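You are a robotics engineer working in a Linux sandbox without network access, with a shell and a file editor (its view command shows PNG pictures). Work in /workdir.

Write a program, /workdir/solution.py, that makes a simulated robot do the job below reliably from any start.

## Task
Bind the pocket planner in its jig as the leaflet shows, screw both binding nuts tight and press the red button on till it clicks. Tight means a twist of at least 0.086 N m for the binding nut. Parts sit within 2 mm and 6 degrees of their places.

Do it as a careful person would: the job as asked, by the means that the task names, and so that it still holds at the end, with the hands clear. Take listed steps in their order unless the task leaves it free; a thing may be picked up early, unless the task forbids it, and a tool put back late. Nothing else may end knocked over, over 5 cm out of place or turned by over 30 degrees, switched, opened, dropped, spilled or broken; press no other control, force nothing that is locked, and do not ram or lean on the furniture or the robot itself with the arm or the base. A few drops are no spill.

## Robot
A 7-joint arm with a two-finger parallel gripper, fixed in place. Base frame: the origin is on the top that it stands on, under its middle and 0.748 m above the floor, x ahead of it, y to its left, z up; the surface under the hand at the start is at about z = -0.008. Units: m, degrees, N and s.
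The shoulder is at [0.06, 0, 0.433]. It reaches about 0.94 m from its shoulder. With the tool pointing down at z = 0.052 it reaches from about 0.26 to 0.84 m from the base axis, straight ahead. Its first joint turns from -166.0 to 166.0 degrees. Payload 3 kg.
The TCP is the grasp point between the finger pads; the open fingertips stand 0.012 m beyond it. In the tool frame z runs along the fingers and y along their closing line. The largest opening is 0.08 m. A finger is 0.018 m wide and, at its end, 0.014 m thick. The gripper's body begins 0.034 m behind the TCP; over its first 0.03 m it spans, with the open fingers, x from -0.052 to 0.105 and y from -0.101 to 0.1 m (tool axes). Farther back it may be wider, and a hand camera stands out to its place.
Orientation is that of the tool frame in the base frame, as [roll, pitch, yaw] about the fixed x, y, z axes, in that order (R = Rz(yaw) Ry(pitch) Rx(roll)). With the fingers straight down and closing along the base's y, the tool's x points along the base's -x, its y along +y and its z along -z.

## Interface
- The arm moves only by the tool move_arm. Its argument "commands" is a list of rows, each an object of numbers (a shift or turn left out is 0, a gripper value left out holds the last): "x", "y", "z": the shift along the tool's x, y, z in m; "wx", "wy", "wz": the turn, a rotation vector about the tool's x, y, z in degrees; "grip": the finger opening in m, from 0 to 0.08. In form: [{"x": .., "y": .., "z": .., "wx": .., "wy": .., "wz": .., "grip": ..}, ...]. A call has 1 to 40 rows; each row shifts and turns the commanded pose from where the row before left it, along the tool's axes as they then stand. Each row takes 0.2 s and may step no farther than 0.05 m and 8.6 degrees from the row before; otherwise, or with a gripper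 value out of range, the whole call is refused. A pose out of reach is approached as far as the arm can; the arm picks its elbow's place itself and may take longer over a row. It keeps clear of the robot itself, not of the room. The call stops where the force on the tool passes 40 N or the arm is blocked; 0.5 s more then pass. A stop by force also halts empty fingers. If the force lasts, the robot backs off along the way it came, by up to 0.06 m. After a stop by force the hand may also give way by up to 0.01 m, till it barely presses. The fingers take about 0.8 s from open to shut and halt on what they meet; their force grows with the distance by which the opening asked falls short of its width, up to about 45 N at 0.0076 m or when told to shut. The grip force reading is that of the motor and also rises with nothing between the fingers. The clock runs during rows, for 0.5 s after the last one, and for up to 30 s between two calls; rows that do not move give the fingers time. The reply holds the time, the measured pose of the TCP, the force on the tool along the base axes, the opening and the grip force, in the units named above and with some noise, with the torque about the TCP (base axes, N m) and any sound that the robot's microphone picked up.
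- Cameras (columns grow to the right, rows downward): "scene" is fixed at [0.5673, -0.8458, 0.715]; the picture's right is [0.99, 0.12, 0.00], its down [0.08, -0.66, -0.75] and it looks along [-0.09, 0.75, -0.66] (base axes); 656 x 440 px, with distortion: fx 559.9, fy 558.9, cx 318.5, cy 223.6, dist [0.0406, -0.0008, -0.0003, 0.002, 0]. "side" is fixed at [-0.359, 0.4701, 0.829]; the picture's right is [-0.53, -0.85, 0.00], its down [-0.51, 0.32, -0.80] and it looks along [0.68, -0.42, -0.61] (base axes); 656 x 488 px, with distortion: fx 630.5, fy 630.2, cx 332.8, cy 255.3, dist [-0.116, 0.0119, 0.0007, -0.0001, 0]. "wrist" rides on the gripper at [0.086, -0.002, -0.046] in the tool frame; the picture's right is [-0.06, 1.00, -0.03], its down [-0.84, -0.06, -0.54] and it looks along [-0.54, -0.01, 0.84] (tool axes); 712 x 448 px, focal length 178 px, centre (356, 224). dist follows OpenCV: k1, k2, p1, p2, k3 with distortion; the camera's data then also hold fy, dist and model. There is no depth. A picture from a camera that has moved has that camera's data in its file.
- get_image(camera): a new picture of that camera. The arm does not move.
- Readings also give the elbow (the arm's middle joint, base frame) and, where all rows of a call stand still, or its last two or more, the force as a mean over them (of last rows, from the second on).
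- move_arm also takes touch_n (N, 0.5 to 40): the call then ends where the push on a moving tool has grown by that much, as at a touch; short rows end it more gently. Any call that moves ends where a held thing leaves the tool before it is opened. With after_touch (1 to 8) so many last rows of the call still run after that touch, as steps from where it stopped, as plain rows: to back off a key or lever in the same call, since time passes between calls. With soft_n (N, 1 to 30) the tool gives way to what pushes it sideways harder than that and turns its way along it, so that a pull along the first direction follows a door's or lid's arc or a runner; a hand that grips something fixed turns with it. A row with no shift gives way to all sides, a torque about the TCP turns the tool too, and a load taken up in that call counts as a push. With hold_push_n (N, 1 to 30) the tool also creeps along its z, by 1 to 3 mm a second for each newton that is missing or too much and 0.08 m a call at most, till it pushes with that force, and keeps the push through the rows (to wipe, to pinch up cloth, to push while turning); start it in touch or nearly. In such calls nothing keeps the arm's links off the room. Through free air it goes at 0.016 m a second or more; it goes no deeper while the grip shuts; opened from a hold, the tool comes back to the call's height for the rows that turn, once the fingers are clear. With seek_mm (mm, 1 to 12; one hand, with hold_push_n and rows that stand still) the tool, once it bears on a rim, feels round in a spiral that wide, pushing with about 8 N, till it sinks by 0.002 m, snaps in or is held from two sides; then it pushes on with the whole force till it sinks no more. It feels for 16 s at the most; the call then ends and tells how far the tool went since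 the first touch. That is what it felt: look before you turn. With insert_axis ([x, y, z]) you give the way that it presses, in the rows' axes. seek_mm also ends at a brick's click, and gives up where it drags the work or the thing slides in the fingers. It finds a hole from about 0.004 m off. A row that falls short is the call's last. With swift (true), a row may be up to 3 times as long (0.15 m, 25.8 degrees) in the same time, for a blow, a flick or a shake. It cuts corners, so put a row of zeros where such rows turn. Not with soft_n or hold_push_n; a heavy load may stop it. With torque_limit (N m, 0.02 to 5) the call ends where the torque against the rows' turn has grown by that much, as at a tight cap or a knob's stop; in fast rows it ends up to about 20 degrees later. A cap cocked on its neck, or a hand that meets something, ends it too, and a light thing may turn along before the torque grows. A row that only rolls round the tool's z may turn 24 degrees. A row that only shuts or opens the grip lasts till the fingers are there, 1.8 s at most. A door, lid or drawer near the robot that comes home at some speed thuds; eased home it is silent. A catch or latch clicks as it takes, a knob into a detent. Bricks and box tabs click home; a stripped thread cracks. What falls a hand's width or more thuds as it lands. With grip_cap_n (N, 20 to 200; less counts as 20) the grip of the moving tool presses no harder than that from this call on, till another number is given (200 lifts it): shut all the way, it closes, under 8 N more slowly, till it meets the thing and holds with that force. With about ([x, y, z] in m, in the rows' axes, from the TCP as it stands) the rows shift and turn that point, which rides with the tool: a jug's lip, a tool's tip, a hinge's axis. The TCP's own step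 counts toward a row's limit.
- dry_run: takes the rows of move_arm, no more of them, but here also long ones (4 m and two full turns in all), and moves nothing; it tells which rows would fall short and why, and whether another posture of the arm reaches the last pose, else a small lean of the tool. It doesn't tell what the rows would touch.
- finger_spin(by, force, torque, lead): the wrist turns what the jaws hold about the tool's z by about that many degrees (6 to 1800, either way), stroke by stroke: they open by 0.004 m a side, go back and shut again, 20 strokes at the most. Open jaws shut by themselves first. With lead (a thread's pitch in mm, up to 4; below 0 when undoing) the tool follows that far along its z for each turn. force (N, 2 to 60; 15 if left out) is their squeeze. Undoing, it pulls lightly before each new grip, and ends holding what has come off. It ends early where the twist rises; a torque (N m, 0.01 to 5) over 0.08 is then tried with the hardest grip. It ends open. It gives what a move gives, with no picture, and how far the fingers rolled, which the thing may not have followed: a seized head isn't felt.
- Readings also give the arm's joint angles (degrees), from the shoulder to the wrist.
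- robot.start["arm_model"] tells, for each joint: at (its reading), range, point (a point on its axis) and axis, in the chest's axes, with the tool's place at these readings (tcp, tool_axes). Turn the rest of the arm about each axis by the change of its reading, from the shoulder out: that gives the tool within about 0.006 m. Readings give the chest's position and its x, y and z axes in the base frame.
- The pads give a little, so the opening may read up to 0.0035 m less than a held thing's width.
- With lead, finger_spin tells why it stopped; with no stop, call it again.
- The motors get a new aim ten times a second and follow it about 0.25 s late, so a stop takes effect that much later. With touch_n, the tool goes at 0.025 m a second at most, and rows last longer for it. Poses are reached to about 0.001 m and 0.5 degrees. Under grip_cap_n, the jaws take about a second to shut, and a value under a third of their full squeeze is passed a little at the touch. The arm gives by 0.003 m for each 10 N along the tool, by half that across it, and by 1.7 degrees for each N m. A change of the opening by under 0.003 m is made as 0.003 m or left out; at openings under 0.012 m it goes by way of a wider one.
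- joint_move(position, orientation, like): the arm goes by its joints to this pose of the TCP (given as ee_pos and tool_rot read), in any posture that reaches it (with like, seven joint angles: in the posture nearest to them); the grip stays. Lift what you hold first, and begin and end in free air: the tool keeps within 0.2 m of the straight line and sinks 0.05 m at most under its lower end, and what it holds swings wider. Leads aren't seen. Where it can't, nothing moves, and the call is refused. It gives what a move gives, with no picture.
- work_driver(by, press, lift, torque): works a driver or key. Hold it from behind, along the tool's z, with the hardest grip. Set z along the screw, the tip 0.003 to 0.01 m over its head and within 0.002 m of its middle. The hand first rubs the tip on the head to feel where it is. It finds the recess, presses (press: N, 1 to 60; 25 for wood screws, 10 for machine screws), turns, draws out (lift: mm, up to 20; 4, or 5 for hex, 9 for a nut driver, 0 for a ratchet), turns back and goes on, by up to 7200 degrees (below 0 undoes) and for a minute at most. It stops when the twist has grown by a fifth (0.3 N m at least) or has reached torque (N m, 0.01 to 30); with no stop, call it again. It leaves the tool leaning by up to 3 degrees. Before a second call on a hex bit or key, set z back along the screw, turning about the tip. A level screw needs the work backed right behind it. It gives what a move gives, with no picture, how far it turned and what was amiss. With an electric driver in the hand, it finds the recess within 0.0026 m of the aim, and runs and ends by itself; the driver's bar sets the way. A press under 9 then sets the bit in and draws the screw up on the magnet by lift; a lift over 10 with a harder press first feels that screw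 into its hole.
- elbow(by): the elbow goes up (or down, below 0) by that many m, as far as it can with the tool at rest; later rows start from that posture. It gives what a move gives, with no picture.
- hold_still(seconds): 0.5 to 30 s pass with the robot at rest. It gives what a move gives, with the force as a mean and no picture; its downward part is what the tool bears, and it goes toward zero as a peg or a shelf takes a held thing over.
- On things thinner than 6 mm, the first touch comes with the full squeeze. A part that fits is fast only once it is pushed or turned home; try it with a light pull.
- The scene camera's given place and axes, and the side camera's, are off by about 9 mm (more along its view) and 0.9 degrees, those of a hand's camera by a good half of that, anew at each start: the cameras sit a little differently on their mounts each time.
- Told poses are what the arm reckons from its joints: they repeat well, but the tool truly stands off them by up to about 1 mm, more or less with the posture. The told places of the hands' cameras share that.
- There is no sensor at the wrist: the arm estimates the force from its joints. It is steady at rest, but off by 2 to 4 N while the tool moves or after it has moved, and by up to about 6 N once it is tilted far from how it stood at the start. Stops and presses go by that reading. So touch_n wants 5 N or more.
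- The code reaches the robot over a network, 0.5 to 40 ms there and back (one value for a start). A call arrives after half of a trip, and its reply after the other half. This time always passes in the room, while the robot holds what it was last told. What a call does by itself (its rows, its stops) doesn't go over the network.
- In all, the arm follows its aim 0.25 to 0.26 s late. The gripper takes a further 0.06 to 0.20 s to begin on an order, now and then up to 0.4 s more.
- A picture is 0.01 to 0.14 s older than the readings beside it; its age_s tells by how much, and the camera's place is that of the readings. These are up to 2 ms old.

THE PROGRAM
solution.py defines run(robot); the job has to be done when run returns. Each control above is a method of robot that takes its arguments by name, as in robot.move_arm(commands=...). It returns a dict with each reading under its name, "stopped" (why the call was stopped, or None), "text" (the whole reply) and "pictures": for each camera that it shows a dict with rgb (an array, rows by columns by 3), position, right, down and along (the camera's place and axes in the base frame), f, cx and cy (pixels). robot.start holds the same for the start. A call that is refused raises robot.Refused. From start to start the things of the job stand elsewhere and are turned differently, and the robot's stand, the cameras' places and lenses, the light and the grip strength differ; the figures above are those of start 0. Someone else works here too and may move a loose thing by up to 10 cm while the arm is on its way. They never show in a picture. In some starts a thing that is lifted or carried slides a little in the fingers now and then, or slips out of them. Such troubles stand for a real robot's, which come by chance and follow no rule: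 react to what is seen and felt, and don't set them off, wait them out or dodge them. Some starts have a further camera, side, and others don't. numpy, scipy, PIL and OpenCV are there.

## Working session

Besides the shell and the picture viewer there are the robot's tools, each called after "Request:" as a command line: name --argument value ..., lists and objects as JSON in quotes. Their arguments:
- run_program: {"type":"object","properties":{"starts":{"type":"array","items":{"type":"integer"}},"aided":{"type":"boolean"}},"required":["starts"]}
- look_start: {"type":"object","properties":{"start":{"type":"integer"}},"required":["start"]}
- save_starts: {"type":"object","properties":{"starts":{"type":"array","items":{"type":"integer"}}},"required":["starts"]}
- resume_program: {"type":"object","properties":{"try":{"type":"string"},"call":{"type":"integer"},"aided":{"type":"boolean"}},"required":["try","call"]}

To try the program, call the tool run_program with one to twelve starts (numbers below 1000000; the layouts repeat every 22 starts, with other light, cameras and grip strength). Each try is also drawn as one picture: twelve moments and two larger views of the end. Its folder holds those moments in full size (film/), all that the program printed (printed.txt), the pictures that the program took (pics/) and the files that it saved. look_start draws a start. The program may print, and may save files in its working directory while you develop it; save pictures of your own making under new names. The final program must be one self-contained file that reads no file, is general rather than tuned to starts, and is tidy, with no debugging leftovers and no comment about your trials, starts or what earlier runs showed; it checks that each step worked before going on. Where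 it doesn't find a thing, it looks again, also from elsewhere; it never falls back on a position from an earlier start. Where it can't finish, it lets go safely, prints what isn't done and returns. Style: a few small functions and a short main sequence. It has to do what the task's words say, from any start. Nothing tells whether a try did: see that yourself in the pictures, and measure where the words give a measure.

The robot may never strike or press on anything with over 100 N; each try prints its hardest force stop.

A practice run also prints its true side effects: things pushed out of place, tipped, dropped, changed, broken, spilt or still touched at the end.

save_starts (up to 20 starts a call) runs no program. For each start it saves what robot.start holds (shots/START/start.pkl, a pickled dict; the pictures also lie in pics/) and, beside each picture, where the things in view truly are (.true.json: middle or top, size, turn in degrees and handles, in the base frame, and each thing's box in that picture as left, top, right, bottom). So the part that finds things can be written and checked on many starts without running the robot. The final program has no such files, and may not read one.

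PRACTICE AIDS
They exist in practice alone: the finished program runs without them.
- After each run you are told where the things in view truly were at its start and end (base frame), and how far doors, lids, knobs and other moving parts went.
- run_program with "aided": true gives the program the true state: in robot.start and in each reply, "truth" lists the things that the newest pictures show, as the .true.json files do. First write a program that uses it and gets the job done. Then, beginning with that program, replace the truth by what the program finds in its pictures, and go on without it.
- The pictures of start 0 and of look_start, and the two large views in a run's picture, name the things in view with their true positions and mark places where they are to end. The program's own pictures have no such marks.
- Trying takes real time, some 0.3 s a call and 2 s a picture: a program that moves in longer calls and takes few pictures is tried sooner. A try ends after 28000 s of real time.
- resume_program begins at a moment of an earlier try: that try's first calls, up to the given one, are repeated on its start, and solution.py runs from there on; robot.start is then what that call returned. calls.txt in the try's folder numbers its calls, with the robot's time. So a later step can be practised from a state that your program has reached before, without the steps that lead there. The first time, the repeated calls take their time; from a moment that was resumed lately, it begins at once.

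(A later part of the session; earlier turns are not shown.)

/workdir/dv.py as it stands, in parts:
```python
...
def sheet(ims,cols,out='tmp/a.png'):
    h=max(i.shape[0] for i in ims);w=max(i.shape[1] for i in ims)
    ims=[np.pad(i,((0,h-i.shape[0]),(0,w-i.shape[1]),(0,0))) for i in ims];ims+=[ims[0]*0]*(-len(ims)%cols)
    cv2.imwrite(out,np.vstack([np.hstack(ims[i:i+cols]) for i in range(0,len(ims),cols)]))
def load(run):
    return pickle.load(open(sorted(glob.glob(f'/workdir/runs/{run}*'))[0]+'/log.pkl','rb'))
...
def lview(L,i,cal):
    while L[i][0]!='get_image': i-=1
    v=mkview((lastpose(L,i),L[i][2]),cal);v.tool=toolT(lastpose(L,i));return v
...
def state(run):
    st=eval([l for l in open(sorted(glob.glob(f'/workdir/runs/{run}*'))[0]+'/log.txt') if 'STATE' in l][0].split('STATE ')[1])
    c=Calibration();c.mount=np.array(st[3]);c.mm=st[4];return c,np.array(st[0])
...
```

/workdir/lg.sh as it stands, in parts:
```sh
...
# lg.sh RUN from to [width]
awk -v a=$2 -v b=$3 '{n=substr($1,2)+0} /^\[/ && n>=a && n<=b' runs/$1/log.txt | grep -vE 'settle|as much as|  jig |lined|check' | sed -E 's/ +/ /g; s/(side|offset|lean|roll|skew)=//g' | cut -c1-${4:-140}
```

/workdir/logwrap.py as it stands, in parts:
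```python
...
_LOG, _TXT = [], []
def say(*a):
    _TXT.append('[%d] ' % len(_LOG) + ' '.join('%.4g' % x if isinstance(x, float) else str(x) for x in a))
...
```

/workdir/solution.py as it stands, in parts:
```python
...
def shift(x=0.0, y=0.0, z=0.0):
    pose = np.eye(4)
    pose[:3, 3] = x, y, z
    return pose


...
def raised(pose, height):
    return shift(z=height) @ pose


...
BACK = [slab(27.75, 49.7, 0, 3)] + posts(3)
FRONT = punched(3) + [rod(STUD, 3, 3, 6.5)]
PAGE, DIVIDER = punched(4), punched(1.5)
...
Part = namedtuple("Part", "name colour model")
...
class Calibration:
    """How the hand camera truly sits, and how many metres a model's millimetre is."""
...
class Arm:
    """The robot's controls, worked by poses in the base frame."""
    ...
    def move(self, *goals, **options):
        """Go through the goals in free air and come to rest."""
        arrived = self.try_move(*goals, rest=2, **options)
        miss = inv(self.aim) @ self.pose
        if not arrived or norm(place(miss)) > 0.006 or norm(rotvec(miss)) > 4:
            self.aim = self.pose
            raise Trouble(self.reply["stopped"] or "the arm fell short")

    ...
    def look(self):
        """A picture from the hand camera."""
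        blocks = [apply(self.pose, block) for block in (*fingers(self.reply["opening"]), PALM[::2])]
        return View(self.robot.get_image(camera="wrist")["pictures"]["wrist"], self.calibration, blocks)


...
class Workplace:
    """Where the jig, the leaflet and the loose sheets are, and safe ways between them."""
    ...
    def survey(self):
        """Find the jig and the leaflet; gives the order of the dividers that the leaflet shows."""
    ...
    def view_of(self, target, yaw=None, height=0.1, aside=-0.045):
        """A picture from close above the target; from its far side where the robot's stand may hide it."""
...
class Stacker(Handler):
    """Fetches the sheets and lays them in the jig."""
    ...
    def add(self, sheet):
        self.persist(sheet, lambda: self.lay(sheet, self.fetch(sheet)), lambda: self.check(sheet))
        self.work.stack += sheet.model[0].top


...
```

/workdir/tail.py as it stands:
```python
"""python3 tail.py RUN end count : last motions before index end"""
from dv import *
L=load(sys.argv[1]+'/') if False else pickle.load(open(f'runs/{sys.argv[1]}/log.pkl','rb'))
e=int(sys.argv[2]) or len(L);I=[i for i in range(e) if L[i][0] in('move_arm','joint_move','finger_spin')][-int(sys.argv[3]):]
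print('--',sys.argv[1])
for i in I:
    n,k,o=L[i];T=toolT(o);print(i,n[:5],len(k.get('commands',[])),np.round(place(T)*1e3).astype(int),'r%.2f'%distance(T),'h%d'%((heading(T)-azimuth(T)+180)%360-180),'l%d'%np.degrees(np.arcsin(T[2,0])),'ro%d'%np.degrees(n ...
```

View /workdir/tmp/a.png

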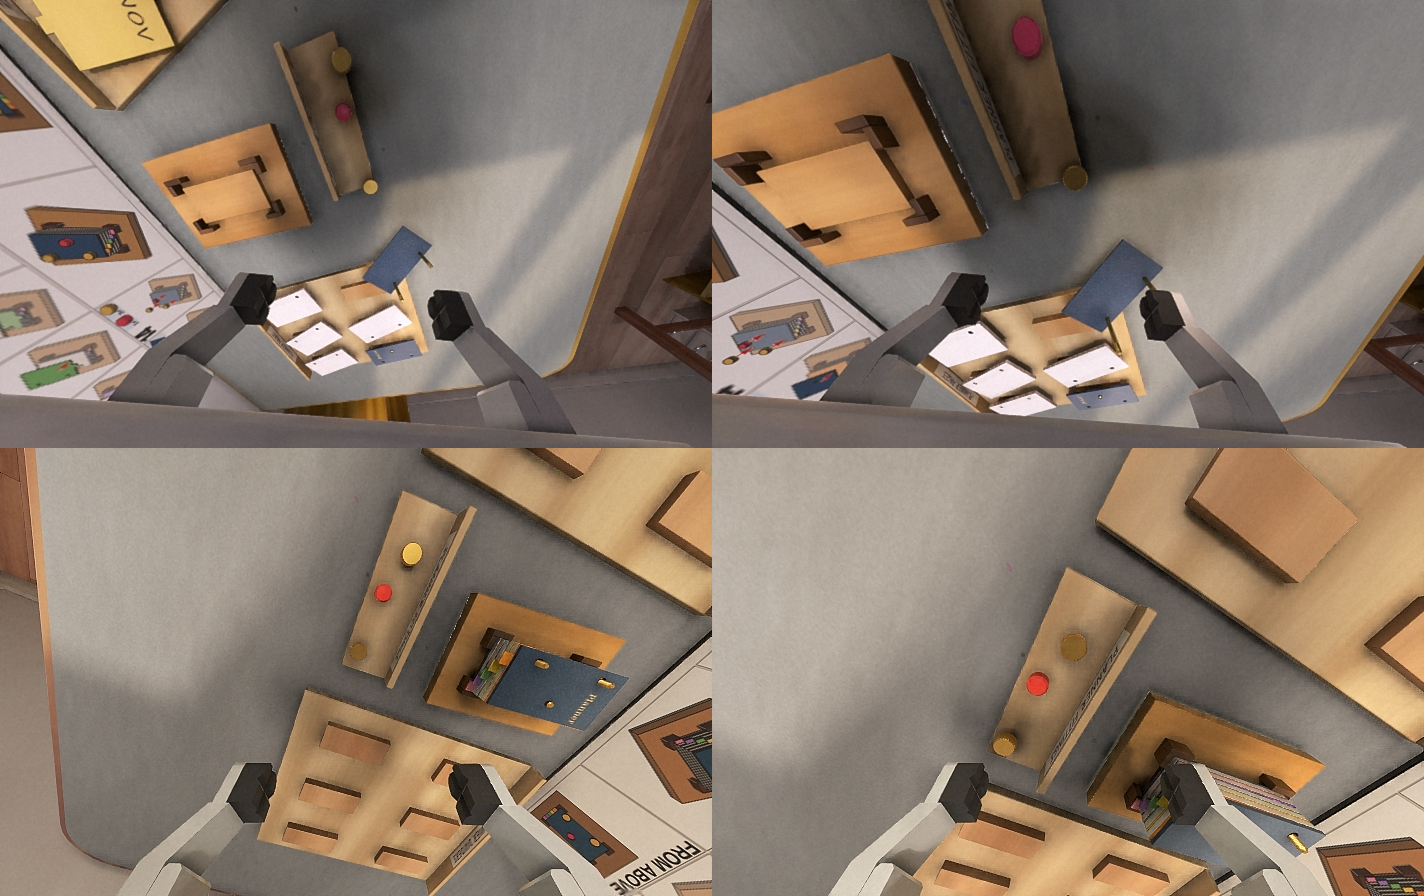

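```bash
cd /workdir && cat e4.py | head -70; for r in 016_start9 017_start9 018_start9; do echo "-- $r"; grep -vE 'settle|as much as' runs/$r/log.txt | sed -E 's/ +/ /g' | cut -c1-170 | tail -32; done
```

```text
def run(robot):
    work, st = restore(robot); arm = work.arm; mm = work.mm
    yaw = heading(work.jig) - 90
    arm.grip(0.08)
    work.view_of(work.jig @ shift(0, -0.15, -0.02), yaw, 0.14)
    nut = shift(0.455, 0.2, 0.0)
    for spin in 0, 90, 180, 270:
        work.visit(hand_at(place(nut) + [0, 0, 0.05], yaw + spin)); arm.look()
    work.view_of(nut, yaw, 0.06)
    say(truth_now('binding nut', (.455, .2, 0)))
-- 016_start9
[22] top 32.9 34
[29] {'name': 'binding nut', 'centre': [0.33, 0.243, 0.01], 'size': [0.017, 0.017, 0.01], 'yaw': -111.0, 'tilt': 0, 'foot_top_z': [0.005, 0.015]} {'name': 'cover button',
-- 017_start9
[20] clock: 806.1 | ee_pos: [0.3379, 0.4047, 0.0679] | tool_rot: [-180.0, 1.1, -134.3] | ft_force: [-0.4, 0.2, 3.0] | mean force: [-0.53, 0.15, 3.01] | wrist_torque: [-0.
[20] now at 32.6
[22] [('front cover', [0.362, 0.383, 0.054], 0), ('binding nut', [0.338, 0.405, 0.059], 0), ('binding nut', [0.408, 0.241, 0.01], 0), ('cover button', [0.361, 0.233, 0.00
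[26] jig [-0.04 -0.41 0. -0.09] 0.9947 0
[31] near [ 0.37 0.69 -1.88 0. 0. -0. ] 0.9583
[33] hover [ 0.06 0.64 -1.11 0. 0. 7.53] 0.803
[36] down [ 0.03 1.11 -1.11 0. 0. 7.76] 0.7381
[37] grip 17.2 [-0.16 -0.19 15.11]
[39] held [ 1.19 0.3 14.41] 0.5
[39] jig [-0.13 -0.62 0. 0.05] 0.8684 0.9048
[43] touch at 37.83
[45] clock: 889.6 | ee_pos: [0.3524, 0.3513, 0.0714] | tool_rot: [179.9, -0.5, 85.0] | ft_force: [-0.5, -0.5, 2.5] | mean force: [-0.57, -0.33, 2.6] | wrist_torque: [-0.0
[45] now at 35.79
[46] clock: 957.2 | ee_pos: [0.3524, 0.3509, 0.0689] | tool_rot: [179.8, -0.3, 84.2] | ft_force: [-1.9, 0.1, 0.8] | mean force: [-1.86, 0.31, 0.77] | wrist_torque: [-0.14
[46] now at 33.1
[47] STOP finger_spin the twist at the wrist rose to the torque asked for [-0.1, 0.2, 1.9]
[47] clock: 990.4 | ee_pos: [0.3528, 0.3505, 0.0678] | tool_rot: [180.0, 0.9, -142.8] | ft_force: [-0.1, 0.2, 1.9] | mean force: [-0.15, 0.28, 1.89] | wrist_torque: [-0.0
[47] now at 31.93
[49] [('front cover', [0.362, 0.383, 0.054], 0), ('binding nut', [0.337, 0.405, 0.059], 0), ('binding nut', [0.353, 0.351, 0.059], 0), ('cover button', [0.361, 0.233, 0.0
[53] jig [ 0.38 0.64 0. -0.05] 0.9893 0
[58] near [-0.43 0.3 -0.33 0. 0. -0. ] 0.8333
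[60] hover [-0.64 0.64 -2.02 0. 0. 1. ] 0.7812
[63] down [-1.35 2.13 -2.02 0. 0. -3.69] 0.7073
[64] grip 15.05 [-0.19 -0.27 14.72]
[66] held [-2.6 0.71 15.68] 0.65
[66] jig [-0.34 -0.62 0. -0. ] 0.9716 0.1
[70] touch at 32.99
[72] STOP move_arm stopped in row 11: the force on the tool passed its limit at 40 N (the readings are from after the stop); the commanded pose is now the measured one [-
[72] clock: 1017.4 | ee_pos: [0.3723, 0.3863, 0.0666] | tool_rot: [179.9, -0.1, -74.5] | ft_force: [-3.6, -2.1, 5.0] | wrist_torque: [0.02, -0.29, 0.06] | opening: 0.014 
[72] now at 31.05
[75] [('front cover', [0.361, 0.383, 0.054], 0), ('binding nut', [0.337, 0.405, 0.059], 0), ('binding nut', [0.352, 0.351, 0.059], 0), ('cover button', [0.372, 0.386, 0.0
[79] jig [ 0.28 0.38 0. -0.05] 0.984 0
-- 018_start9
[3] STOP finger_spin the twist at the wrist rose to the torque asked for [-0.8, -0.2, 3.5]
[3] {'by': -30, 'torque': 0.086, 'force': 40} -1 2 818.6 [ 51. 37. 3. 134. -12. 9. 17.] 2.1
[4] [('jig', 16.0), ('nut', -19.0), ('nut', -118.0)]
[6] STOP finger_spin the twist at the wrist rose to the torque asked for [-2.3, -0.3, 1.4]
[6] {'by': -30, 'torque': 0.1, 'force': 40} -2 2 831.4 [ 50. 37. 4. 134. -14. 9. 13.] 7.7
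[7] [('jig', 16.0), ('nut', -13.0), ('nut', -118.0)]
[9] {'by': -30, 'torque': 0.12, 'force': 40} -30 2 845.6 [ 45. 37. 6. 133. -23. 10. -2.] 29
[10] [('jig', 16.0), ('nut', 8.0), ('nut', -118.0)]
[12] {'by': -30, 'torque': 0.15, 'force': 40} -30 1 852.8 [ 45. 37. 6. 133. -23. 10. -3.] 30.1
[13] [('jig', 16.0), ('nut', 38.0), ('nut', -118.0)]
[15] {'by': -150, 'torque': 0.3, 'force': 40} -150 2 862.2 [ 22. 42. 25. 129. -58. 20. -98.] 149.9
[16] [('jig', 16.0), ('nut', -173.0), ('nut', -118.0)]
[18] {'by': 120, 'torque': 0.12, 'lead': 0.8} 120 2 874.5 [ 72. 38. -11. 132. 35. 11. 103.] 240.2
[19] [('jig', 16.0), ('nut', 71.0), ('nut', -118.0)]
[21] STOP finger_spin the twist at the wrist rose to the torque asked for [-1.8, -0.2, 1.2]
[21] {'by': 150, 'torque': 0.12, 'lead': 0.8} 83 3 892.5 [ 69. 37. -9. 133. 27. 11. 86.] 263.8
[22] [('jig', 16.0), ('nut', -28.0), ('nut', -118.0)]
[24] STOP finger_spin the twist at the wrist rose to the torque asked for [-2.8, -2.2, 1.4]
[24] {'by': 150, 'torque': 0.16, 'lead': 0.8} 2 2 907.2 [ 54. 37. 1. 134. -6. 9. 28.] -13.2
[25] [('jig', 16.0), ('nut', -35.0), ('nut', -118.0)]
[27] STOP finger_spin the twist at the wrist rose to the torque asked for [-1.8, -0.3, 1.9]
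[27] {'by': 150, 'torque': 0.2, 'lead': 0.8} 140 4 932 [ 56. 36. -1. 134. 0. 8. 36.] -26.2
[28] [('jig', 16.0), ('nut', -45.0), ('nut', -118.0)]
[30] {'by': 150, 'torque': 0.3, 'lead': 0.8} 150 3 950 [ 57. 36. -1. 134. 2. 8. 38.] -29.7
[31] [('jig', 16.0), ('nut', -46.0), ('nut', -118.0)]
[33] {'by': 150, 'torque': 0.4, 'lead': 0.8} 150 3 968.5 [ 57. 36. -1. 134. 3. 9. 38.] -29.8
[34] [('jig', 16.0), ('nut', -47.0), ('nut', -118.0)]
[36] {'by': 150, 'torque': 0.6, 'lead': 0.8} 150 3 986 [ 57. 36. -1. 134. 4. 8. 38.] -30.6
[37] [('jig', 16.0), ('nut', -48.0), ('nut', -118.0)]
```

```bash
cd /workdir && sed -n '/^def restore/,/^# ---- development/p' runs/017_start9/solution.py | cut -c1-200 | grep -v 'st = \[' ; python3 - <<'E'
from dv import *
L=load('017_start9')
for i in (15,16,17,18,19,42,44,46,69,70,71): print(i,L[i][0],{k:(len(v) if k=='commands' else v) for k,v in L[i][1].items()},{k:L[i][2].get(k) for k in('ee_pos','ft_force','opening','heard','fingers rolled')})
print(L[46][2]['text'][-420:])
print([(t['name'],t['foot_top_z'],t['size']) for t in L[74][2]['truth'] if t['name'] in('front cover','binding nut','cover button','binding jig','back cover')]);print(state('015_start9')[0].mm,state('015_start9')[1][:3,3])
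ims=[i for i in range(len(L)) if L[i][0]=='get_image'];print(ims)
sheet([lview(L,i,Calibration()).rgb[...,::-1] for i in (38,48,65,78)],2)
E
```

```text
def restore(robot):
    work = Workplace(Arm(robot)); stacker = Stacker(work)

    work.jig, work.leaflet, stacker.seat, work.arm.calibration.mount = map(np.array, st[:4])
    work.seat = stacker.seat
    work.arm.calibration.mm, work.stack = st[4:6]
    return work, stacker
def take(work, model, guess, yaw):
    arm, mm = work.arm, work.mm
    arm.grip(0.034)
    views = [work.view_of(guess, yaw, 0.06)]
    f = fit(views, model, guess, rise=0.002, reach=4); say('near', err(f.pose, guess), f.body)
    arm.move(hand_at(place(f.pose) + [0, 0, 0.045], yaw)); views.append(arm.look())
    g = fit(views, model, f.pose, rise=0.01, reach=3); say('hover', err(g.pose, guess), g.body)
    arm.settle(hand_at(place(g.pose) + [0, 0, 0.0145], yaw))
    v = arm.look(); h = fit([v], model, g.pose, rise=0, reach=3); say('down', err(h.pose, guess), h.body)
    held = inv(arm.pose) @ g.pose
    say('grip', arm.grip(0) / mm, place(held) * 1e3)
    return held
def run(robot):
    work, st = restore(robot); arm = work.arm; mm = work.mm
    yaw = heading(work.jig) - 90
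    for model, guess, spot, z in (NUT, shift(0.33, 0.243, 0.005), POSTS[0], POST_TOP), (NUT, shift(0.408, 0.241, 0.005), POSTS[1], POST_TOP), (BUTTON, shift(0.361, 0.233, 0.005), STUD, 37):
        held = take(work, model, guess, yaw)
        top = apply(st.stack_pose(z + 4), np.array([*spot, 0]) * mm)
        work.carry(hand_at(top + [0, 0, 0.015], yaw) @ shift(*-place(held)))
        v = arm.look(); f = fit([v], model, arm.pose @ held, rise=0.001, reach=4); say('held', place(inv(arm.pose) @ f.pose) * 1e3, f.body)
        work.see_jig(v)
        top = apply(st.stack_pose(z + 4), np.array([*spot, 0]) * mm)
        arm.settle(hand_at(top, yaw) @ shift(*-place(held)))
        arm.feel(raised(arm.aim, -0.015))
        say('touch at', ((arm.pose @ held)[2, 3] - work.jig[2, 3]) / mm)
        arm.look()
        if model is NUT:
            for _ in range(4):
                arm.reply = robot.finger_spin(by=1800, force=15, torque=0.12, lead=0.8); arm.aim = arm.pose
                say(arm.reply['text'][:1500].replace('\n', ' | '))
                say('now at', ((arm.pose @ held)[2, 3] - work.jig[2, 3]) / mm)
                if arm.reply['stopped']: break
        else:
            arm.feel(raised(arm.aim, -0.015), 30)
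            say(arm.reply['text'][:1500].replace('\n', ' | '))
            say('now at', ((arm.pose @ held)[2, 3] - work.jig[2, 3]) / mm)
            arm.grip(0.03)
        arm.move(raised(arm.aim, 0.03)); arm.look()
        say([ (t['name'], t['centre'], t['tilt']) for t in _LOG[-1][2]['truth'] if t['name'] in ('binding nut', 'cover button', 'front cover')])
        work.see_jig(work.view_of(work.jig, yaw))


# ---- development logging (not part of the final program)
15 move_arm {'commands': 14, 'touch_n': 5} {'ee_pos': [0.337, 0.4071, 0.0721], 'ft_force': [-1.6, -1.0, 1.0], 'opening': 0.016, 'heard': None, 'fingers rolled': None}
16 get_image {'camera': 'wrist'} {'ee_pos': None, 'ft_force': None, 'opening': None, 'heard': None, 'fingers rolled': None}
17 finger_spin {'by': 1800, 'force': 15, 'torque': 0.12, 'lead': 0.8} {'ee_pos': [0.3372, 0.4047, 0.0704], 'ft_force': [1.0, -0.2, 1.6], 'opening': 0.026, 'heard': None, 'fingers rolled': 1090.0}
18 finger_spin {'by': 1800, 'force': 15, 'torque': 0.12, 'lead': 0.8} {'ee_pos': [0.3375, 0.4047, 0.0689], 'ft_force': [0.5, -1.1, 1.8], 'opening': 0.0252, 'heard': None, 'fingers rolled': 1080.0}
19 finger_spin {'by': 1800, 'force': 15, 'torque': 0.12, 'lead': 0.8} {'ee_pos': [0.3379, 0.4047, 0.0679], 'ft_force': [-0.4, 0.2, 3.0], 'opening': 0.0252, 'heard': None, 'fingers rolled': 271.0}
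42 move_arm {'commands': 14, 'touch_n': 5} {'ee_pos': [0.3522, 0.3513, 0.0733], 'ft_force': [1.5, -0.6, 3.3], 'opening': 0.016, 'heard': None, 'fingers rolled': None}
44 finger_spin {'by': 1800, 'force': 15, 'torque': 0.12, 'lead': 0.8} {'ee_pos': [0.3524, 0.3513, 0.0714], 'ft_force': [-0.5, -0.5, 2.5], 'opening': 0.026, 'heard': None, 'fingers rolled': 1100.0}
46 finger_spin {'by': 1800, 'force': 15, 'torque': 0.12, 'lead': 0.8} {'ee_pos': [0.3528, 0.3505, 0.0678], 'ft_force': [-0.1, 0.2, 1.9], 'opening': 0.0262, 'heard': None, 'fingers rolled': 249.0}
69 move_arm {'commands': 14, 'touch_n': 5} {'ee_pos': [0.372, 0.3863, 0.0684], 'ft_force': [-1.7, -0.9, 1.9], 'opening': 0.014, 'heard': None, 'fingers rolled': None}
70 get_image {'camera': 'wrist'} {'ee_pos': None, 'ft_force': None, 'opening': None, 'heard': None, 'fingers rolled': None}
71 move_arm {'commands': 14, 'touch_n': 30} {'ee_pos': [0.3723, 0.3863, 0.0666], 'ft_force': [-3.6, -2.1, 5.0], 'opening': 0.014, 'heard': 'snap', 'fingers rolled': None}
-142.8]
ft_force: [-0.1, 0.2, 1.9]
mean force: [-0.15, 0.28, 1.89]
wrist_torque: [-0.07, -0.1, 0.02]
opening: 0.0262
gripper_force: 0.0
joint angles: [49.5, 34.3, 0.1, 140.1, -3.4, 4.7, 15.8]
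elbow: [0.2199, 0.1871, 0.648]
chest position: [-0.0001, -0.0, 0.4331]
chest axes: [[1.0, 0.0, 0.0], [0.0, 1.0, 0.0], [0.0, 0.0, 1.0]]
fingers rolled: 249.0
strokes: 4
stopped: the twist at the wrist rose to the torque asked for
[('binding jig', [-0.003, 0.027], [0.112, 0.149, 0.031]), ('back cover', [0.023, 0.062], [0.052, 0.093, 0.039]), ('front cover', [0.051, 0.057], [0.052, 0.093, 0.006]), ('binding nut', [0.054, 0.064], [0.017, 0.017, 0.01]), ('binding nut', [0.054, 0.064], [0.017, 0.017, 0.01]), ('cover button', [0.054, 0.063], [0.015, 0.015, 0.009])]
0.0009301610901893164 [0.363 0.383 0.023]
[5, 7, 10, 13, 16, 21, 25, 30, 32, 35, 38, 43, 48, 52, 57, 59, 62, 65, 70, 74, 78]
```

View /workdir/tmp/a.png

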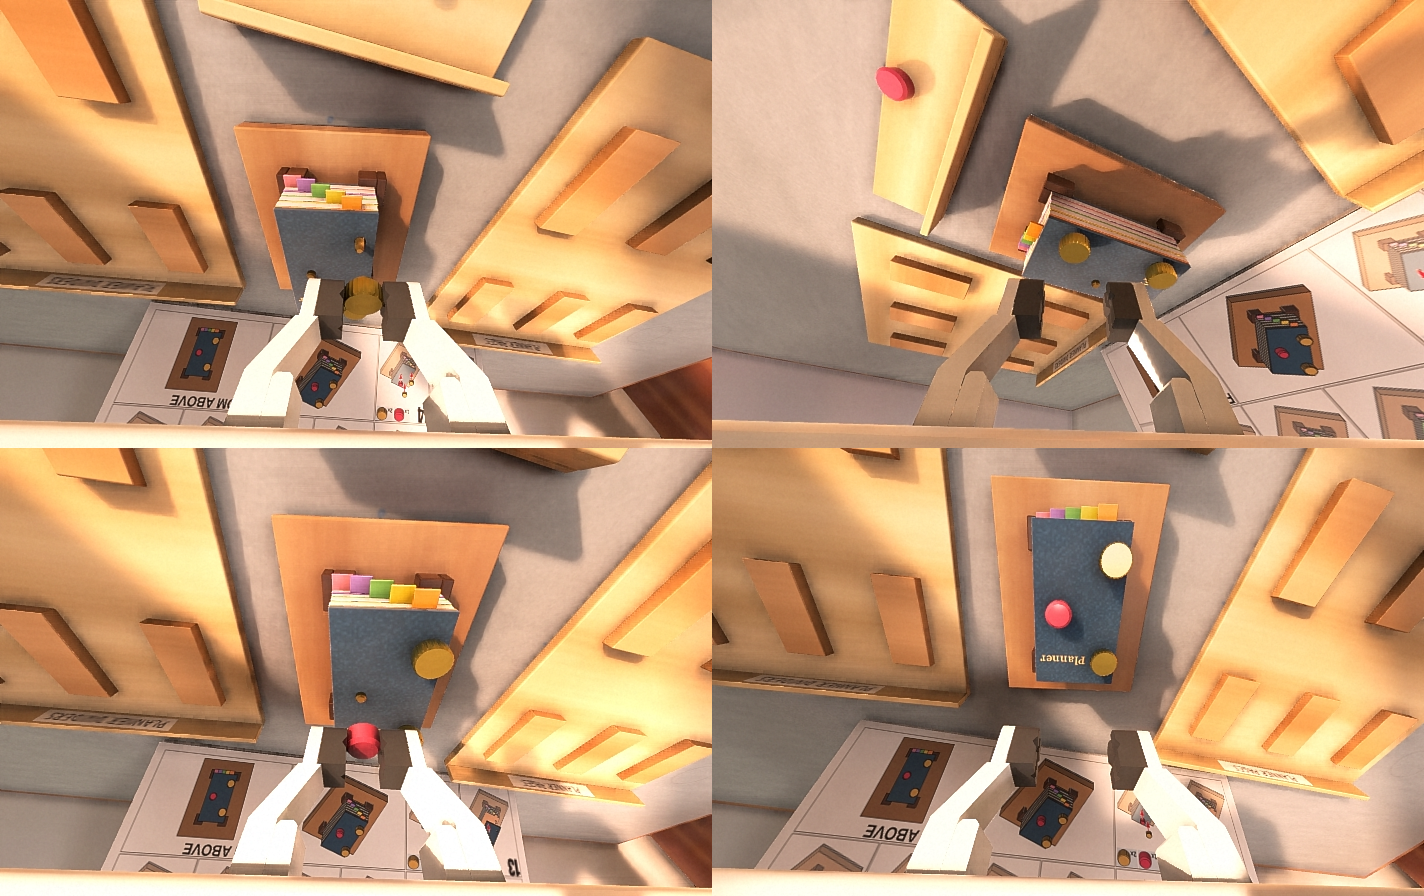

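```bash
cd /workdir && cat > e7.py <<'E'
def run(robot):
    work = Workplace(Arm(robot))
    order = work.survey()
    say('CAL', repr([a.tolist() for a in (work.jig, work.leaflet, work.seat, work.arm.calibration.mount)] + [float(work.mm), work.stack]))
    spot = work.jig @ shift(0, -0.16, -0.02)
    work.view_of(spot, None, 0.13)
    rng = np.random.default_rng(0)
    for t in [t for t in _LOG[-1][2]['truth'] if t['name'] in ('binding nut', 'cover button')]:
        g = shift(*np.array(t['centre'][:2]) + rng.normal(0, .002, 2), work.desk + 0.005)
        work.view_of(g, None, 0.08)
        work.arm.move(raised(work.arm.aim @ shift(0, 0.06), 0.01)); work.arm.look()
    stacker = Stacker(work)
    sheets = [Part("back cover", "cover", BACK)]
    for colour in order:
        sheets += [Part("page block", "page", PAGE), Part(f"{colour} divider", colour, DIVIDER)]
    for sheet in sheets + [Part("front cover", "cover", FRONT)]:
        stacker.add(sheet)
    say('STATE', repr([a.tolist() for a in (work.jig, work.leaflet, work.seat, work.arm.calibration.mount)] + [float(work.mm), work.stack]))


E
cat src/[0-8]*.py e7.py logwrap.py > solution.py; python3 -c "import ast;ast.parse(open('solution.py').read())"; cat truth.py | head -30
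```

```text
import json,glob,pickle,numpy as np
def truth(s):
    out=[]
    for f in sorted(glob.glob(f'shots/{s}/pics/*.true.json')):
        for t in json.load(open(f))['things']:
            if not any(o['name']==t['name'] and o['centre']==t['centre'] for o in out): out.append(t)
    return out
if __name__=='__main__':
  for s in range(32):
    T=truth(s); d=pickle.load(open(f'shots/{s}/start.pkl','rb'))
    g=lambda n:[t for t in T if t['name']==n]
    j=g('binding jig')[0]; b=g('back cover')
    b=b[0] if b else None
    r=[np.hypot(*t['centre'][:2]) for t in T]
    print(s,len(T),list(d['pictures'])[2:],'ee',d['ee_pos'],d['tool_rot'][2],'jig',j['centre'],j['size'],j['yaw'],j['foot_top_z'],'back',b and (b['centre'],b['size'],b['yaw'],b['tilt']),'r %.2f %.2f'%(min(r),max(r)), [ (t['name'],t['tilt']) for t in T if t['tilt'] and t['name']!='back cover'])
```

Request:
run_program --starts '[20,12]' --aided true

```text
start 20: the program ran to its end; ended at 718 s after 476 calls; force stops 0; side effects: none; picture: runs/027_start20/film.png
truly, at the start (base frame, m): binding jig middle [0.323, 0.322, 0.016], turned -88.0 degrees; back cover middle [0.14, 0.463, 0.029], turned -47.0 degrees; page block middle [0.306, 0.695, 0.017], turned 114.0 degrees; pink divider middle [0.406, -0.002, 0.016], turned 119.0 degrees; page block middle [0.317, 0.612, 0.017], turned 120.0 degrees; purple divider middle [0.249, 0.037, 0.016], turned -69.0 degrees; page block middle [0.33, 0.523, 0.017], turned 106.0 degrees; green divider middle [0.219, 0.114, 0.016], turned -73.0 degrees; page block middle [0.272, -0.046, 0.017], turned -56.0 degrees; yellow divider middle [0.355, 0.158, 0.016], turned 87.0 degrees; page block middle [0.189, 0.592, 0.017], turned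 -63.0 degrees; orange divider middle [0.38, 0.073, 0.016], turned -64.0 degrees; front cover middle [0.175, 0.683, 0.018], turned -77.0 degrees; binding nut middle [0.16, 0.346, 0.014], turned 46.0 degrees; binding nut middle [0.164, 0.23, 0.014], turned -134.0 degrees; cover button middle [0.172, 0.268, 0.013], turned 12.0 degrees
truly, at the end (base frame, m): binding jig middle [0.323, 0.322, 0.016], turned -88.0 degrees; back cover middle [0.324, 0.323, 0.048], turned -88.0 degrees; page block middle [0.325, 0.323, 0.048], turned -88.0 degrees; pink divider middle [0.32, 0.322, 0.035], turned -88.0 degrees; page block middle [0.324, 0.322, 0.037], turned -88.0 degrees; purple divider middle [0.32, 0.322, 0.04], turned -88.0 degrees; page block middle [0.324, 0.322, 0.032], turned -88.0 degrees; green divider middle [0.319, 0.322, 0.045], turned -88.0 degrees; page block middle [0.324, 0.322, 0.053], turned -88.0 degrees; yellow divider middle [0.32, 0.323, 0.051], turned -89.0 degrees; page block middle [0.324, 0.322, 0.043], turned -88.0 degrees; orange divider middle [0.32, 0.323, 0.056], turned -89.0 degrees; front cover middle [0.324, 0.323, 0.06], turned -89.0 degrees; binding nut middle [0.16, 0.346, 0.014], turned 46.0 degrees; binding nut middle [0.164, 0.23, 0.014], turned -134.0 degrees; cover button middle [0.172, 0.268, 0.013], turned 12.0 degrees

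start 12: the program ran to its end; ended at 1025 s after 1399 calls; force stops 1, the hardest at 40 N; side effects: none; picture: runs/027_start12/film.png
truly, at the start (base frame, m): binding jig middle [0.478, 0.302, 0.015], turned 15.0 degrees; back cover middle [0.356, 0.199, 0.036], turned 49.0 degrees; page block middle [0.17, 0.285, 0.017], turned 31.0 degrees; pink divider middle [0.736, 0.185, 0.015], turned -179.0 degrees; page block middle [0.258, 0.299, 0.017], turned 19.0 degrees; purple divider middle [0.643, 0.174, 0.015], turned -20.0 degrees; page block middle [0.822, 0.207, 0.017], turned -12.0 degrees; green divider middle [0.721, 0.333, 0.015], turned 22.0 degrees; page block middle [0.19, 0.142, 0.017], turned 15.0 degrees; yellow divider middle [0.808, 0.338, 0.015], turned 30.0 degrees; page block middle [0.276, 0.158, 0.017], turned -167.0 degrees; orange divider middle [0.629, 0.316, 0.015], turned -172.0 degrees; front cover middle [0.341, 0.313, 0.018], turned 21.0 degrees; binding nut middle [0.459, 0.16, 0.011], turned -65.0 degrees; binding nut middle [0.561, 0.169, 0.011], turned 144.0 degrees; cover button middle [0.512, 0.164, 0.01], turned -144.0 degrees
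truly, at the end (base frame, m): binding jig middle [0.477, 0.302, 0.015], turned 15.0 degrees; back cover middle [0.477, 0.303, 0.048], turned 15.0 degrees; page block middle [0.476, 0.303, 0.037], turned 14.0 degrees; pink divider middle [0.478, 0.3, 0.034], turned 14.0 degrees; page block middle [0.477, 0.303, 0.032], turned 15.0 degrees; purple divider middle [0.477, 0.3, 0.04], turned 15.0 degrees; page block middle [0.476, 0.303, 0.043], turned 15.0 degrees; green divider middle [0.477, 0.299, 0.046], turned 15.0 degrees; page block middle [0.476, 0.304, 0.054], turned 14.0 degrees; yellow divider middle [0.478, 0.3, 0.051], turned 14.0 degrees; page block middle [0.477, 0.303, 0.048], turned 14.0 degrees; orange divider middle [0.477, 0.299, 0.057], turned 14.0 degrees; front cover middle [0.477, 0.304, 0.061], turned 14.0 degrees; binding nut middle [0.459, 0.16, 0.011], turned -65.0 degrees; binding nut middle [0.561, 0.169, 0.011], turned 144.0 degrees; cover button middle [0.512, 0.164, 0.01], turned -144.0 degrees
back cover: it slipped out of the fingers
page block: the fingers missed the page block
page block: the fingers missed the page block
page block: the fingers missed the page block
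```

```bash
cd /workdir; grep -E '==|plan|drag|TROUBLE|blocked|Refused|staged|limit|recognise|SOUND' runs/027_start12/log.txt | sed -E 's/ +/ /g; s/(side|offset|lean|roll|skew)=//g' | cut -c1-120 | head -90; cut -d' ' -f2- runs/027_start12/calls.txt | grep -oE 'dry_run|move_arm|get_image|joint_move' | sort | uniq -c
```

```text
[52] == back cover
[57] recognise 4 [(140, 105, 0), (115, 105, 0), (85, 110, 5)]
[59] plan Grasp(-90, 0, 0, 0, 0) r 0.3578 tilt [-0.11 0.07] z 17.81
[68] TROUBLE it slipped out of the fingers
[73] == back cover
[78] recognise 0 [(155, 5, 0)]
[80] plan Grasp(-90, 0, 0, 0, 0) r 0.5087 tilt [-0.24 -0.4 ] z 34.37
[101] == page block
[106] recognise 0 [(195, 0, 0), (160, 85, 0)]
[108] plan Grasp(-90, 0, 0, 0, 0) r 0.3588 tilt [-0.31 -0.18] z 16.95
[129] == pink divider
[134] recognise 0 [(195, 0, 0)]
[136] plan Grasp(-90, 0, 0, 0, 0) r 0.7004 tilt [-0.23 -0.2 ] z 16.96
[155] == page block
[160] recognise 0 [(195, 0, 0), (140, 140, 0)]
[162] plan Grasp(-90, 0, 0, 0, 0) r 0.3061 tilt [-0.18 -0.2 ] z 17.03
[189] == purple divider
[194] recognise 0 [(195, 0, 0)]
[196] plan Grasp(-90, 0, 0, 0, 0) r 0.6114 tilt [-0.85 0.67] z 16.93
[217] == page block
[222] recognise 0 [(195, 0, 0), (115, 0, 5)]
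[224] plan Grasp(-90, -12, 0, 4, 0) r 0.7897 tilt [-0.82 0.03] z 16.63
[246] == green divider
[251] recognise 0 [(190, 0, 0), (185, 0, 0)]
[253] plan Grasp(-90, -12, 0, 0, 0) r 0.7401 tilt [-0.7 0.31] z 17.57
[272] == page block
[277] recognise 0 [(195, 0, 0), (165, 85, 0), (160, 85, 0)]
[279] plan Grasp(-90, 0, 0, 0, 0) r 0.2678 tilt [-0.04 0.24] z 16.79
[304] == yellow divider
[309] recognise 0 [(195, 0, 0), (190, 0, 0)]
[310] drag [-20.14 0. 1.51] [-30. 0.] -10 180 tilt [-0.4 -0.08] z 16.81
[319] recognise 0 [(180, 25, 5)]
[321] plan Grasp(-90, 0, 0, 0, 0) r 0.7926 tilt [ 7.36 -3.25] z 15.79
[328] blocked 9.783
[334] recognise 0 [(190, 0, 5), (185, 0, 5)]
[336] plan Grasp(-90, -40, 0, 0, 0) r 0.7925 tilt [ 7.25 -3.15] z 15.75
[355] recognise 0 [(195, 0, 0)]
[357] plan Grasp(-90, 0, 0, 0, 0) r 0.6113 tilt [-0.14 0.2 ] z 17.36
[379] == page block
[384] recognise 0 [(195, 0, 0)]
[501] drag [ 0. 20.14 4.03] [-0. 30.] 15 180 tilt [ 0.3 -0.31] z 16.87
[514] recognise 0 [(195, 0, 0), (150, 0, 0)]
[637] drag [20.14 0. 4.03] [30. 0.] 15 180 tilt [ 0.15 -0.48] z 16.39
[651] recognise 0 [(195, 0, 0)]
[775] drag [ 0. -20.14 4.03] [ -0. -30.] 30 135 tilt [ 0.32 -0.33] z 16.77
[788] recognise 0 [(185, 25, 0)]
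[848] plan Grasp(90, -40, 35, 4, 27) r 0.179 tilt [ 0.01 -0.21] z 16.36
[857] TROUBLE the fingers missed the page block
[864] == page block
[869] recognise 0 [(180, 45, 0)]
[937] plan Grasp(-90, 40, 20, 0, -27) r 0.1789 tilt [ 0.54 -0.45] z 16.77
[946] TROUBLE the fingers missed the page block
[953] == page block
[958] recognise 0 [(180, 45, 0), (170, 45, 0)]
[962] drag [ 0. 20.14 4.03] [-0. 30.] 30 180 tilt [-0.16 0.3 ] z 17.24
[975] recognise 0 [(185, 25, 0)]
[1070] plan Grasp(-90, 40, 20, 0, -27) r 0.1971 tilt [ 0.28 -0.33] z 16.79
[1077] TROUBLE the fingers missed the page block
[1084] == page block
[1089] recognise 0 [(180, 45, 10), (170, 45, 0), (165, 45, 0)]
[1127] plan Grasp(90, -23, 20, -8, 27) r 0.2063 tilt [-10.69 1.24] z 15.16
[1134] blocked 8.231
[1140] recognise 0 [(195, 0, 10)]
[1165] drag [20.14 -0. 4.03] [29.51 0.11] -10 -45 tilt [-10.33 1.19] z 15.16
[1172] STOP move_arm stopped in row 5: the force on the tool passed its limit at 40 N (the readings are from after the s
[1178] recognise 0 [(195, 0, 10)]
[1246] drag [20.14 0. 4.03] [29.44 0.04] -10 -45 tilt [-11.05 0.39] z 14.78
[1259] recognise 0 [(190, 15, 10), (110, 30, 5)]
[1287] plan Grasp(-90, 0, 0, 8, 27) r 0.2223 tilt [-10.76 -0.18] z 14.21
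[1294] blocked 7.831
[1300] recognise 0 [(195, 0, 10)]
[1302] plan Grasp(-90, -40, 0, 4, 0) r 0.2234 tilt [-10.6 -0.31] z 14.02
[1321] recognise 0 [(195, 0, 0)]
[1323] plan Grasp(-90, 0, 0, 0, 0) r 0.6122 tilt [-0.24 0.05] z 17.34
[1345] == orange divider
[1350] recognise 0 [(195, 0, 0)]
[1352] plan Grasp(-90, 0, 0, 0, 0) r 0.6503 tilt [-0.02 -0.05] z 17.34
[1372] == front cover
[1377] recognise 45 [(125, 110, 0), (120, 110, 0), (115, 110, 0)]
[1379] plan Grasp(-90, 0, 0, 0, 0) r 0.428 tilt [-0.76 -0.27] z 18.42
    783 dry_run
    124 get_image
     62 joint_move
    422 move_arm
```

```bash
cd /workdir && python3 tail.py 027_start12 512 11; python3 tail.py 027_start12 648 8; python3 tail.py 027_start12 786 8; python3 tail.py 027_start12 1173 6; python3 - <<'E'
from dv import *
L=load('027_start12')
print(L[400][2]['text'][:500]); 
for i in (383,513,650,787,868,957,974,1088): print(i,[(t['centre'],t['yaw'],t['tilt']) for t in L[i][2]['truth'] if t['name']=='page block' and t['centre'][0]<.35])
sheet([lview(L,i,Calibration()).rgb[...,::-1] for i in (383,787,856,1088)],2)
E
```

```text
-- 027_start12
501 move_ 4 [317 280 180] r0.38 h-179 l25 ro0 [51, 14, -4, 142, 1, 49, -1] o80 
502 joint 0 [287 305 180] r0.38 h141 l15 ro0 [60, 9, -8, 151, 19, 34, 20] o80 
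503 move_ 12 [200 187  75] r0.23 h141 l15 ro0 [44, 25, 16, 164, 59, 5, -15] o80 
504 move_ 1 [199 187  75] r0.23 h141 l15 ro0 [44, 25, 16, 165, 59, 5, -15] o0 
505 move_ 7 [180 162  43] r0.20 h140 l14 ro0 [19, 42, 35, 162, 68, -15, -31] o0 
506 move_ 40 [180 162  33] r0.20 h140 l15 ro0 [18, 46, 35, 161, 66, -18, -30] o0 row 12: the force on the tool chan
507 move_ 15 [179 164  33] r0.20 h140 l14 ro0 [18, 46, 35, 161, 66, -18, -30] o0 
508 move_ 3 [202 197  82] r0.24 h140 l15 ro0 [50, 22, 11, 164, 58, 8, -12] o0 
509 move_ 1 [202 197  82] r0.24 h140 l15 ro0 [50, 23, 11, 164, 58, 8, -13] o80 
510 move_ 6 [284 308 178] r0.38 h140 l15 ro0 [64, 9, -11, 151, 20, 34, 20] o80 
511 joint 0 [316 281 180] r0.38 h-179 l25 ro0 [54, 14, -6, 142, 2, 50, -1] o80 
-- 027_start12
640 move_ 1 [226 172  74] r0.24 h148 l14 ro0 [43, 24, 11, 164, 55, 6, -17] o0 
641 move_ 7 [204 149  42] r0.21 h148 l14 ro0 [22, 38, 29, 162, 68, -10, -34] o0 
642 move_ 40 [204 150  32] r0.21 h148 l14 ro0 [20, 42, 30, 160, 67, -13, -34] o0 
643 move_ 1 [204 150  32] r0.21 h148 l14 ro0 [20, 42, 30, 160, 67, -13, -34] o0 
644 move_ 15 [204 150  32] r0.21 h148 l14 ro0 [9, 49, 39, 156, 82, -22, -54] o0 
645 move_ 3 [231 178  82] r0.25 h148 l14 ro0 [1, 47, 48, 145, 116, -29, -89] o0 
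646 move_ 1 [232 179  82] r0.25 h148 l14 ro0 [1, 47, 48, 145, 116, -30, -89] o80 
647 move_ 6 [278 226 134] r0.31 h148 l14 ro0 [18, 36, 27, 128, 164, -33, -137] o80 
-- 027_start12
778 move_ 1 [216 149  76] r0.22 h105 l29 ro0 [-2, 28, 33, 165, 62, 12, -1] o1 
779 move_ 7 [193 126  45] r0.18 h105 l29 ro0 [-11, 42, 37, 164, 68, 0, -15] o1 
780 move_ 40 [193 127  34] r0.18 h105 l29 ro0 [-12, 46, 36, 162, 68, -3, -17] o1 row 11: the force on the tool chan
781 move_ 15 [200  99  34] r0.17 h114 l30 ro0 [-12, 42, 31, 163, 64, 1, -18] o0 
782 move_ 3 [232 121  82] r0.21 h114 l29 ro0 [0, 24, 26, 166, 56, 17, -1] o0 
783 move_ 1 [232 121  82] r0.21 h114 l29 ro0 [0, 24, 26, 166, 56, 17, -1] o80 
784 move_ 7 [371 217 179] r0.38 h114 l29 ro0 [8, 12, 19, 147, 32, 43, 30] o80 
785 joint 0 [313 283 180] r0.38 h-179 l25 ro0 [53, 14, -4, 142, 1, 49, -1] o80 
-- 027_start12
1167 move_ 11 [253 166  69] r0.25 h-71 l-10 ro0 [-3, 40, 45, 162, 67, -19, -179] o80 
1168 move_ 1 [254 166  68] r0.25 h-70 l-10 ro0 [-2, 39, 44, 162, 67, -19, -179] o0 
1169 move_ 7 [229 144  37] r0.22 h-70 l-10 ro0 [-9, 53, 42, 164, 51, -32, -173] o0 
1170 move_ 40 [230 145  28] r0.22 h-70 l-10 ro0 [-6, 53, 39, 164, 47, -32, -169] o0 row 9: the force on the tool chang
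1171 move_ 15 [235 146  27] r0.23 h-70 l-10 ro0 [-5, 52, 38, 163, 48, -30, -170] o0 row 5: the force on the tool passe
1172 move_ 3 [266 172  78] r0.27 h-70 l-10 ro0 [7, 31, 36, 163, 60, -9, -169] o0 
would fall short: row 6 (row 6: the arm would meet the robot's body; short by 0.084 m and 0.0 degrees; no clear posture reaches the last pose from here)
383 [([0.19, 0.142, 0.017], 15.0, 0)]
513 [([0.189, 0.145, 0.017], 15.0, 0)]
650 [([0.189, 0.144, 0.017], 14.0, 0)]
787 [([0.194, 0.117, 0.017], 14.0, 0)]
868 [([0.192, 0.118, 0.017], -19.0, 0)]
957 [([0.193, 0.112, 0.017], -8.0, 0)]
974 [([0.197, 0.14, 0.017], -8.0, 0)]
1088 [([0.214, 0.136, 0.015], 15.0, 10)]
```

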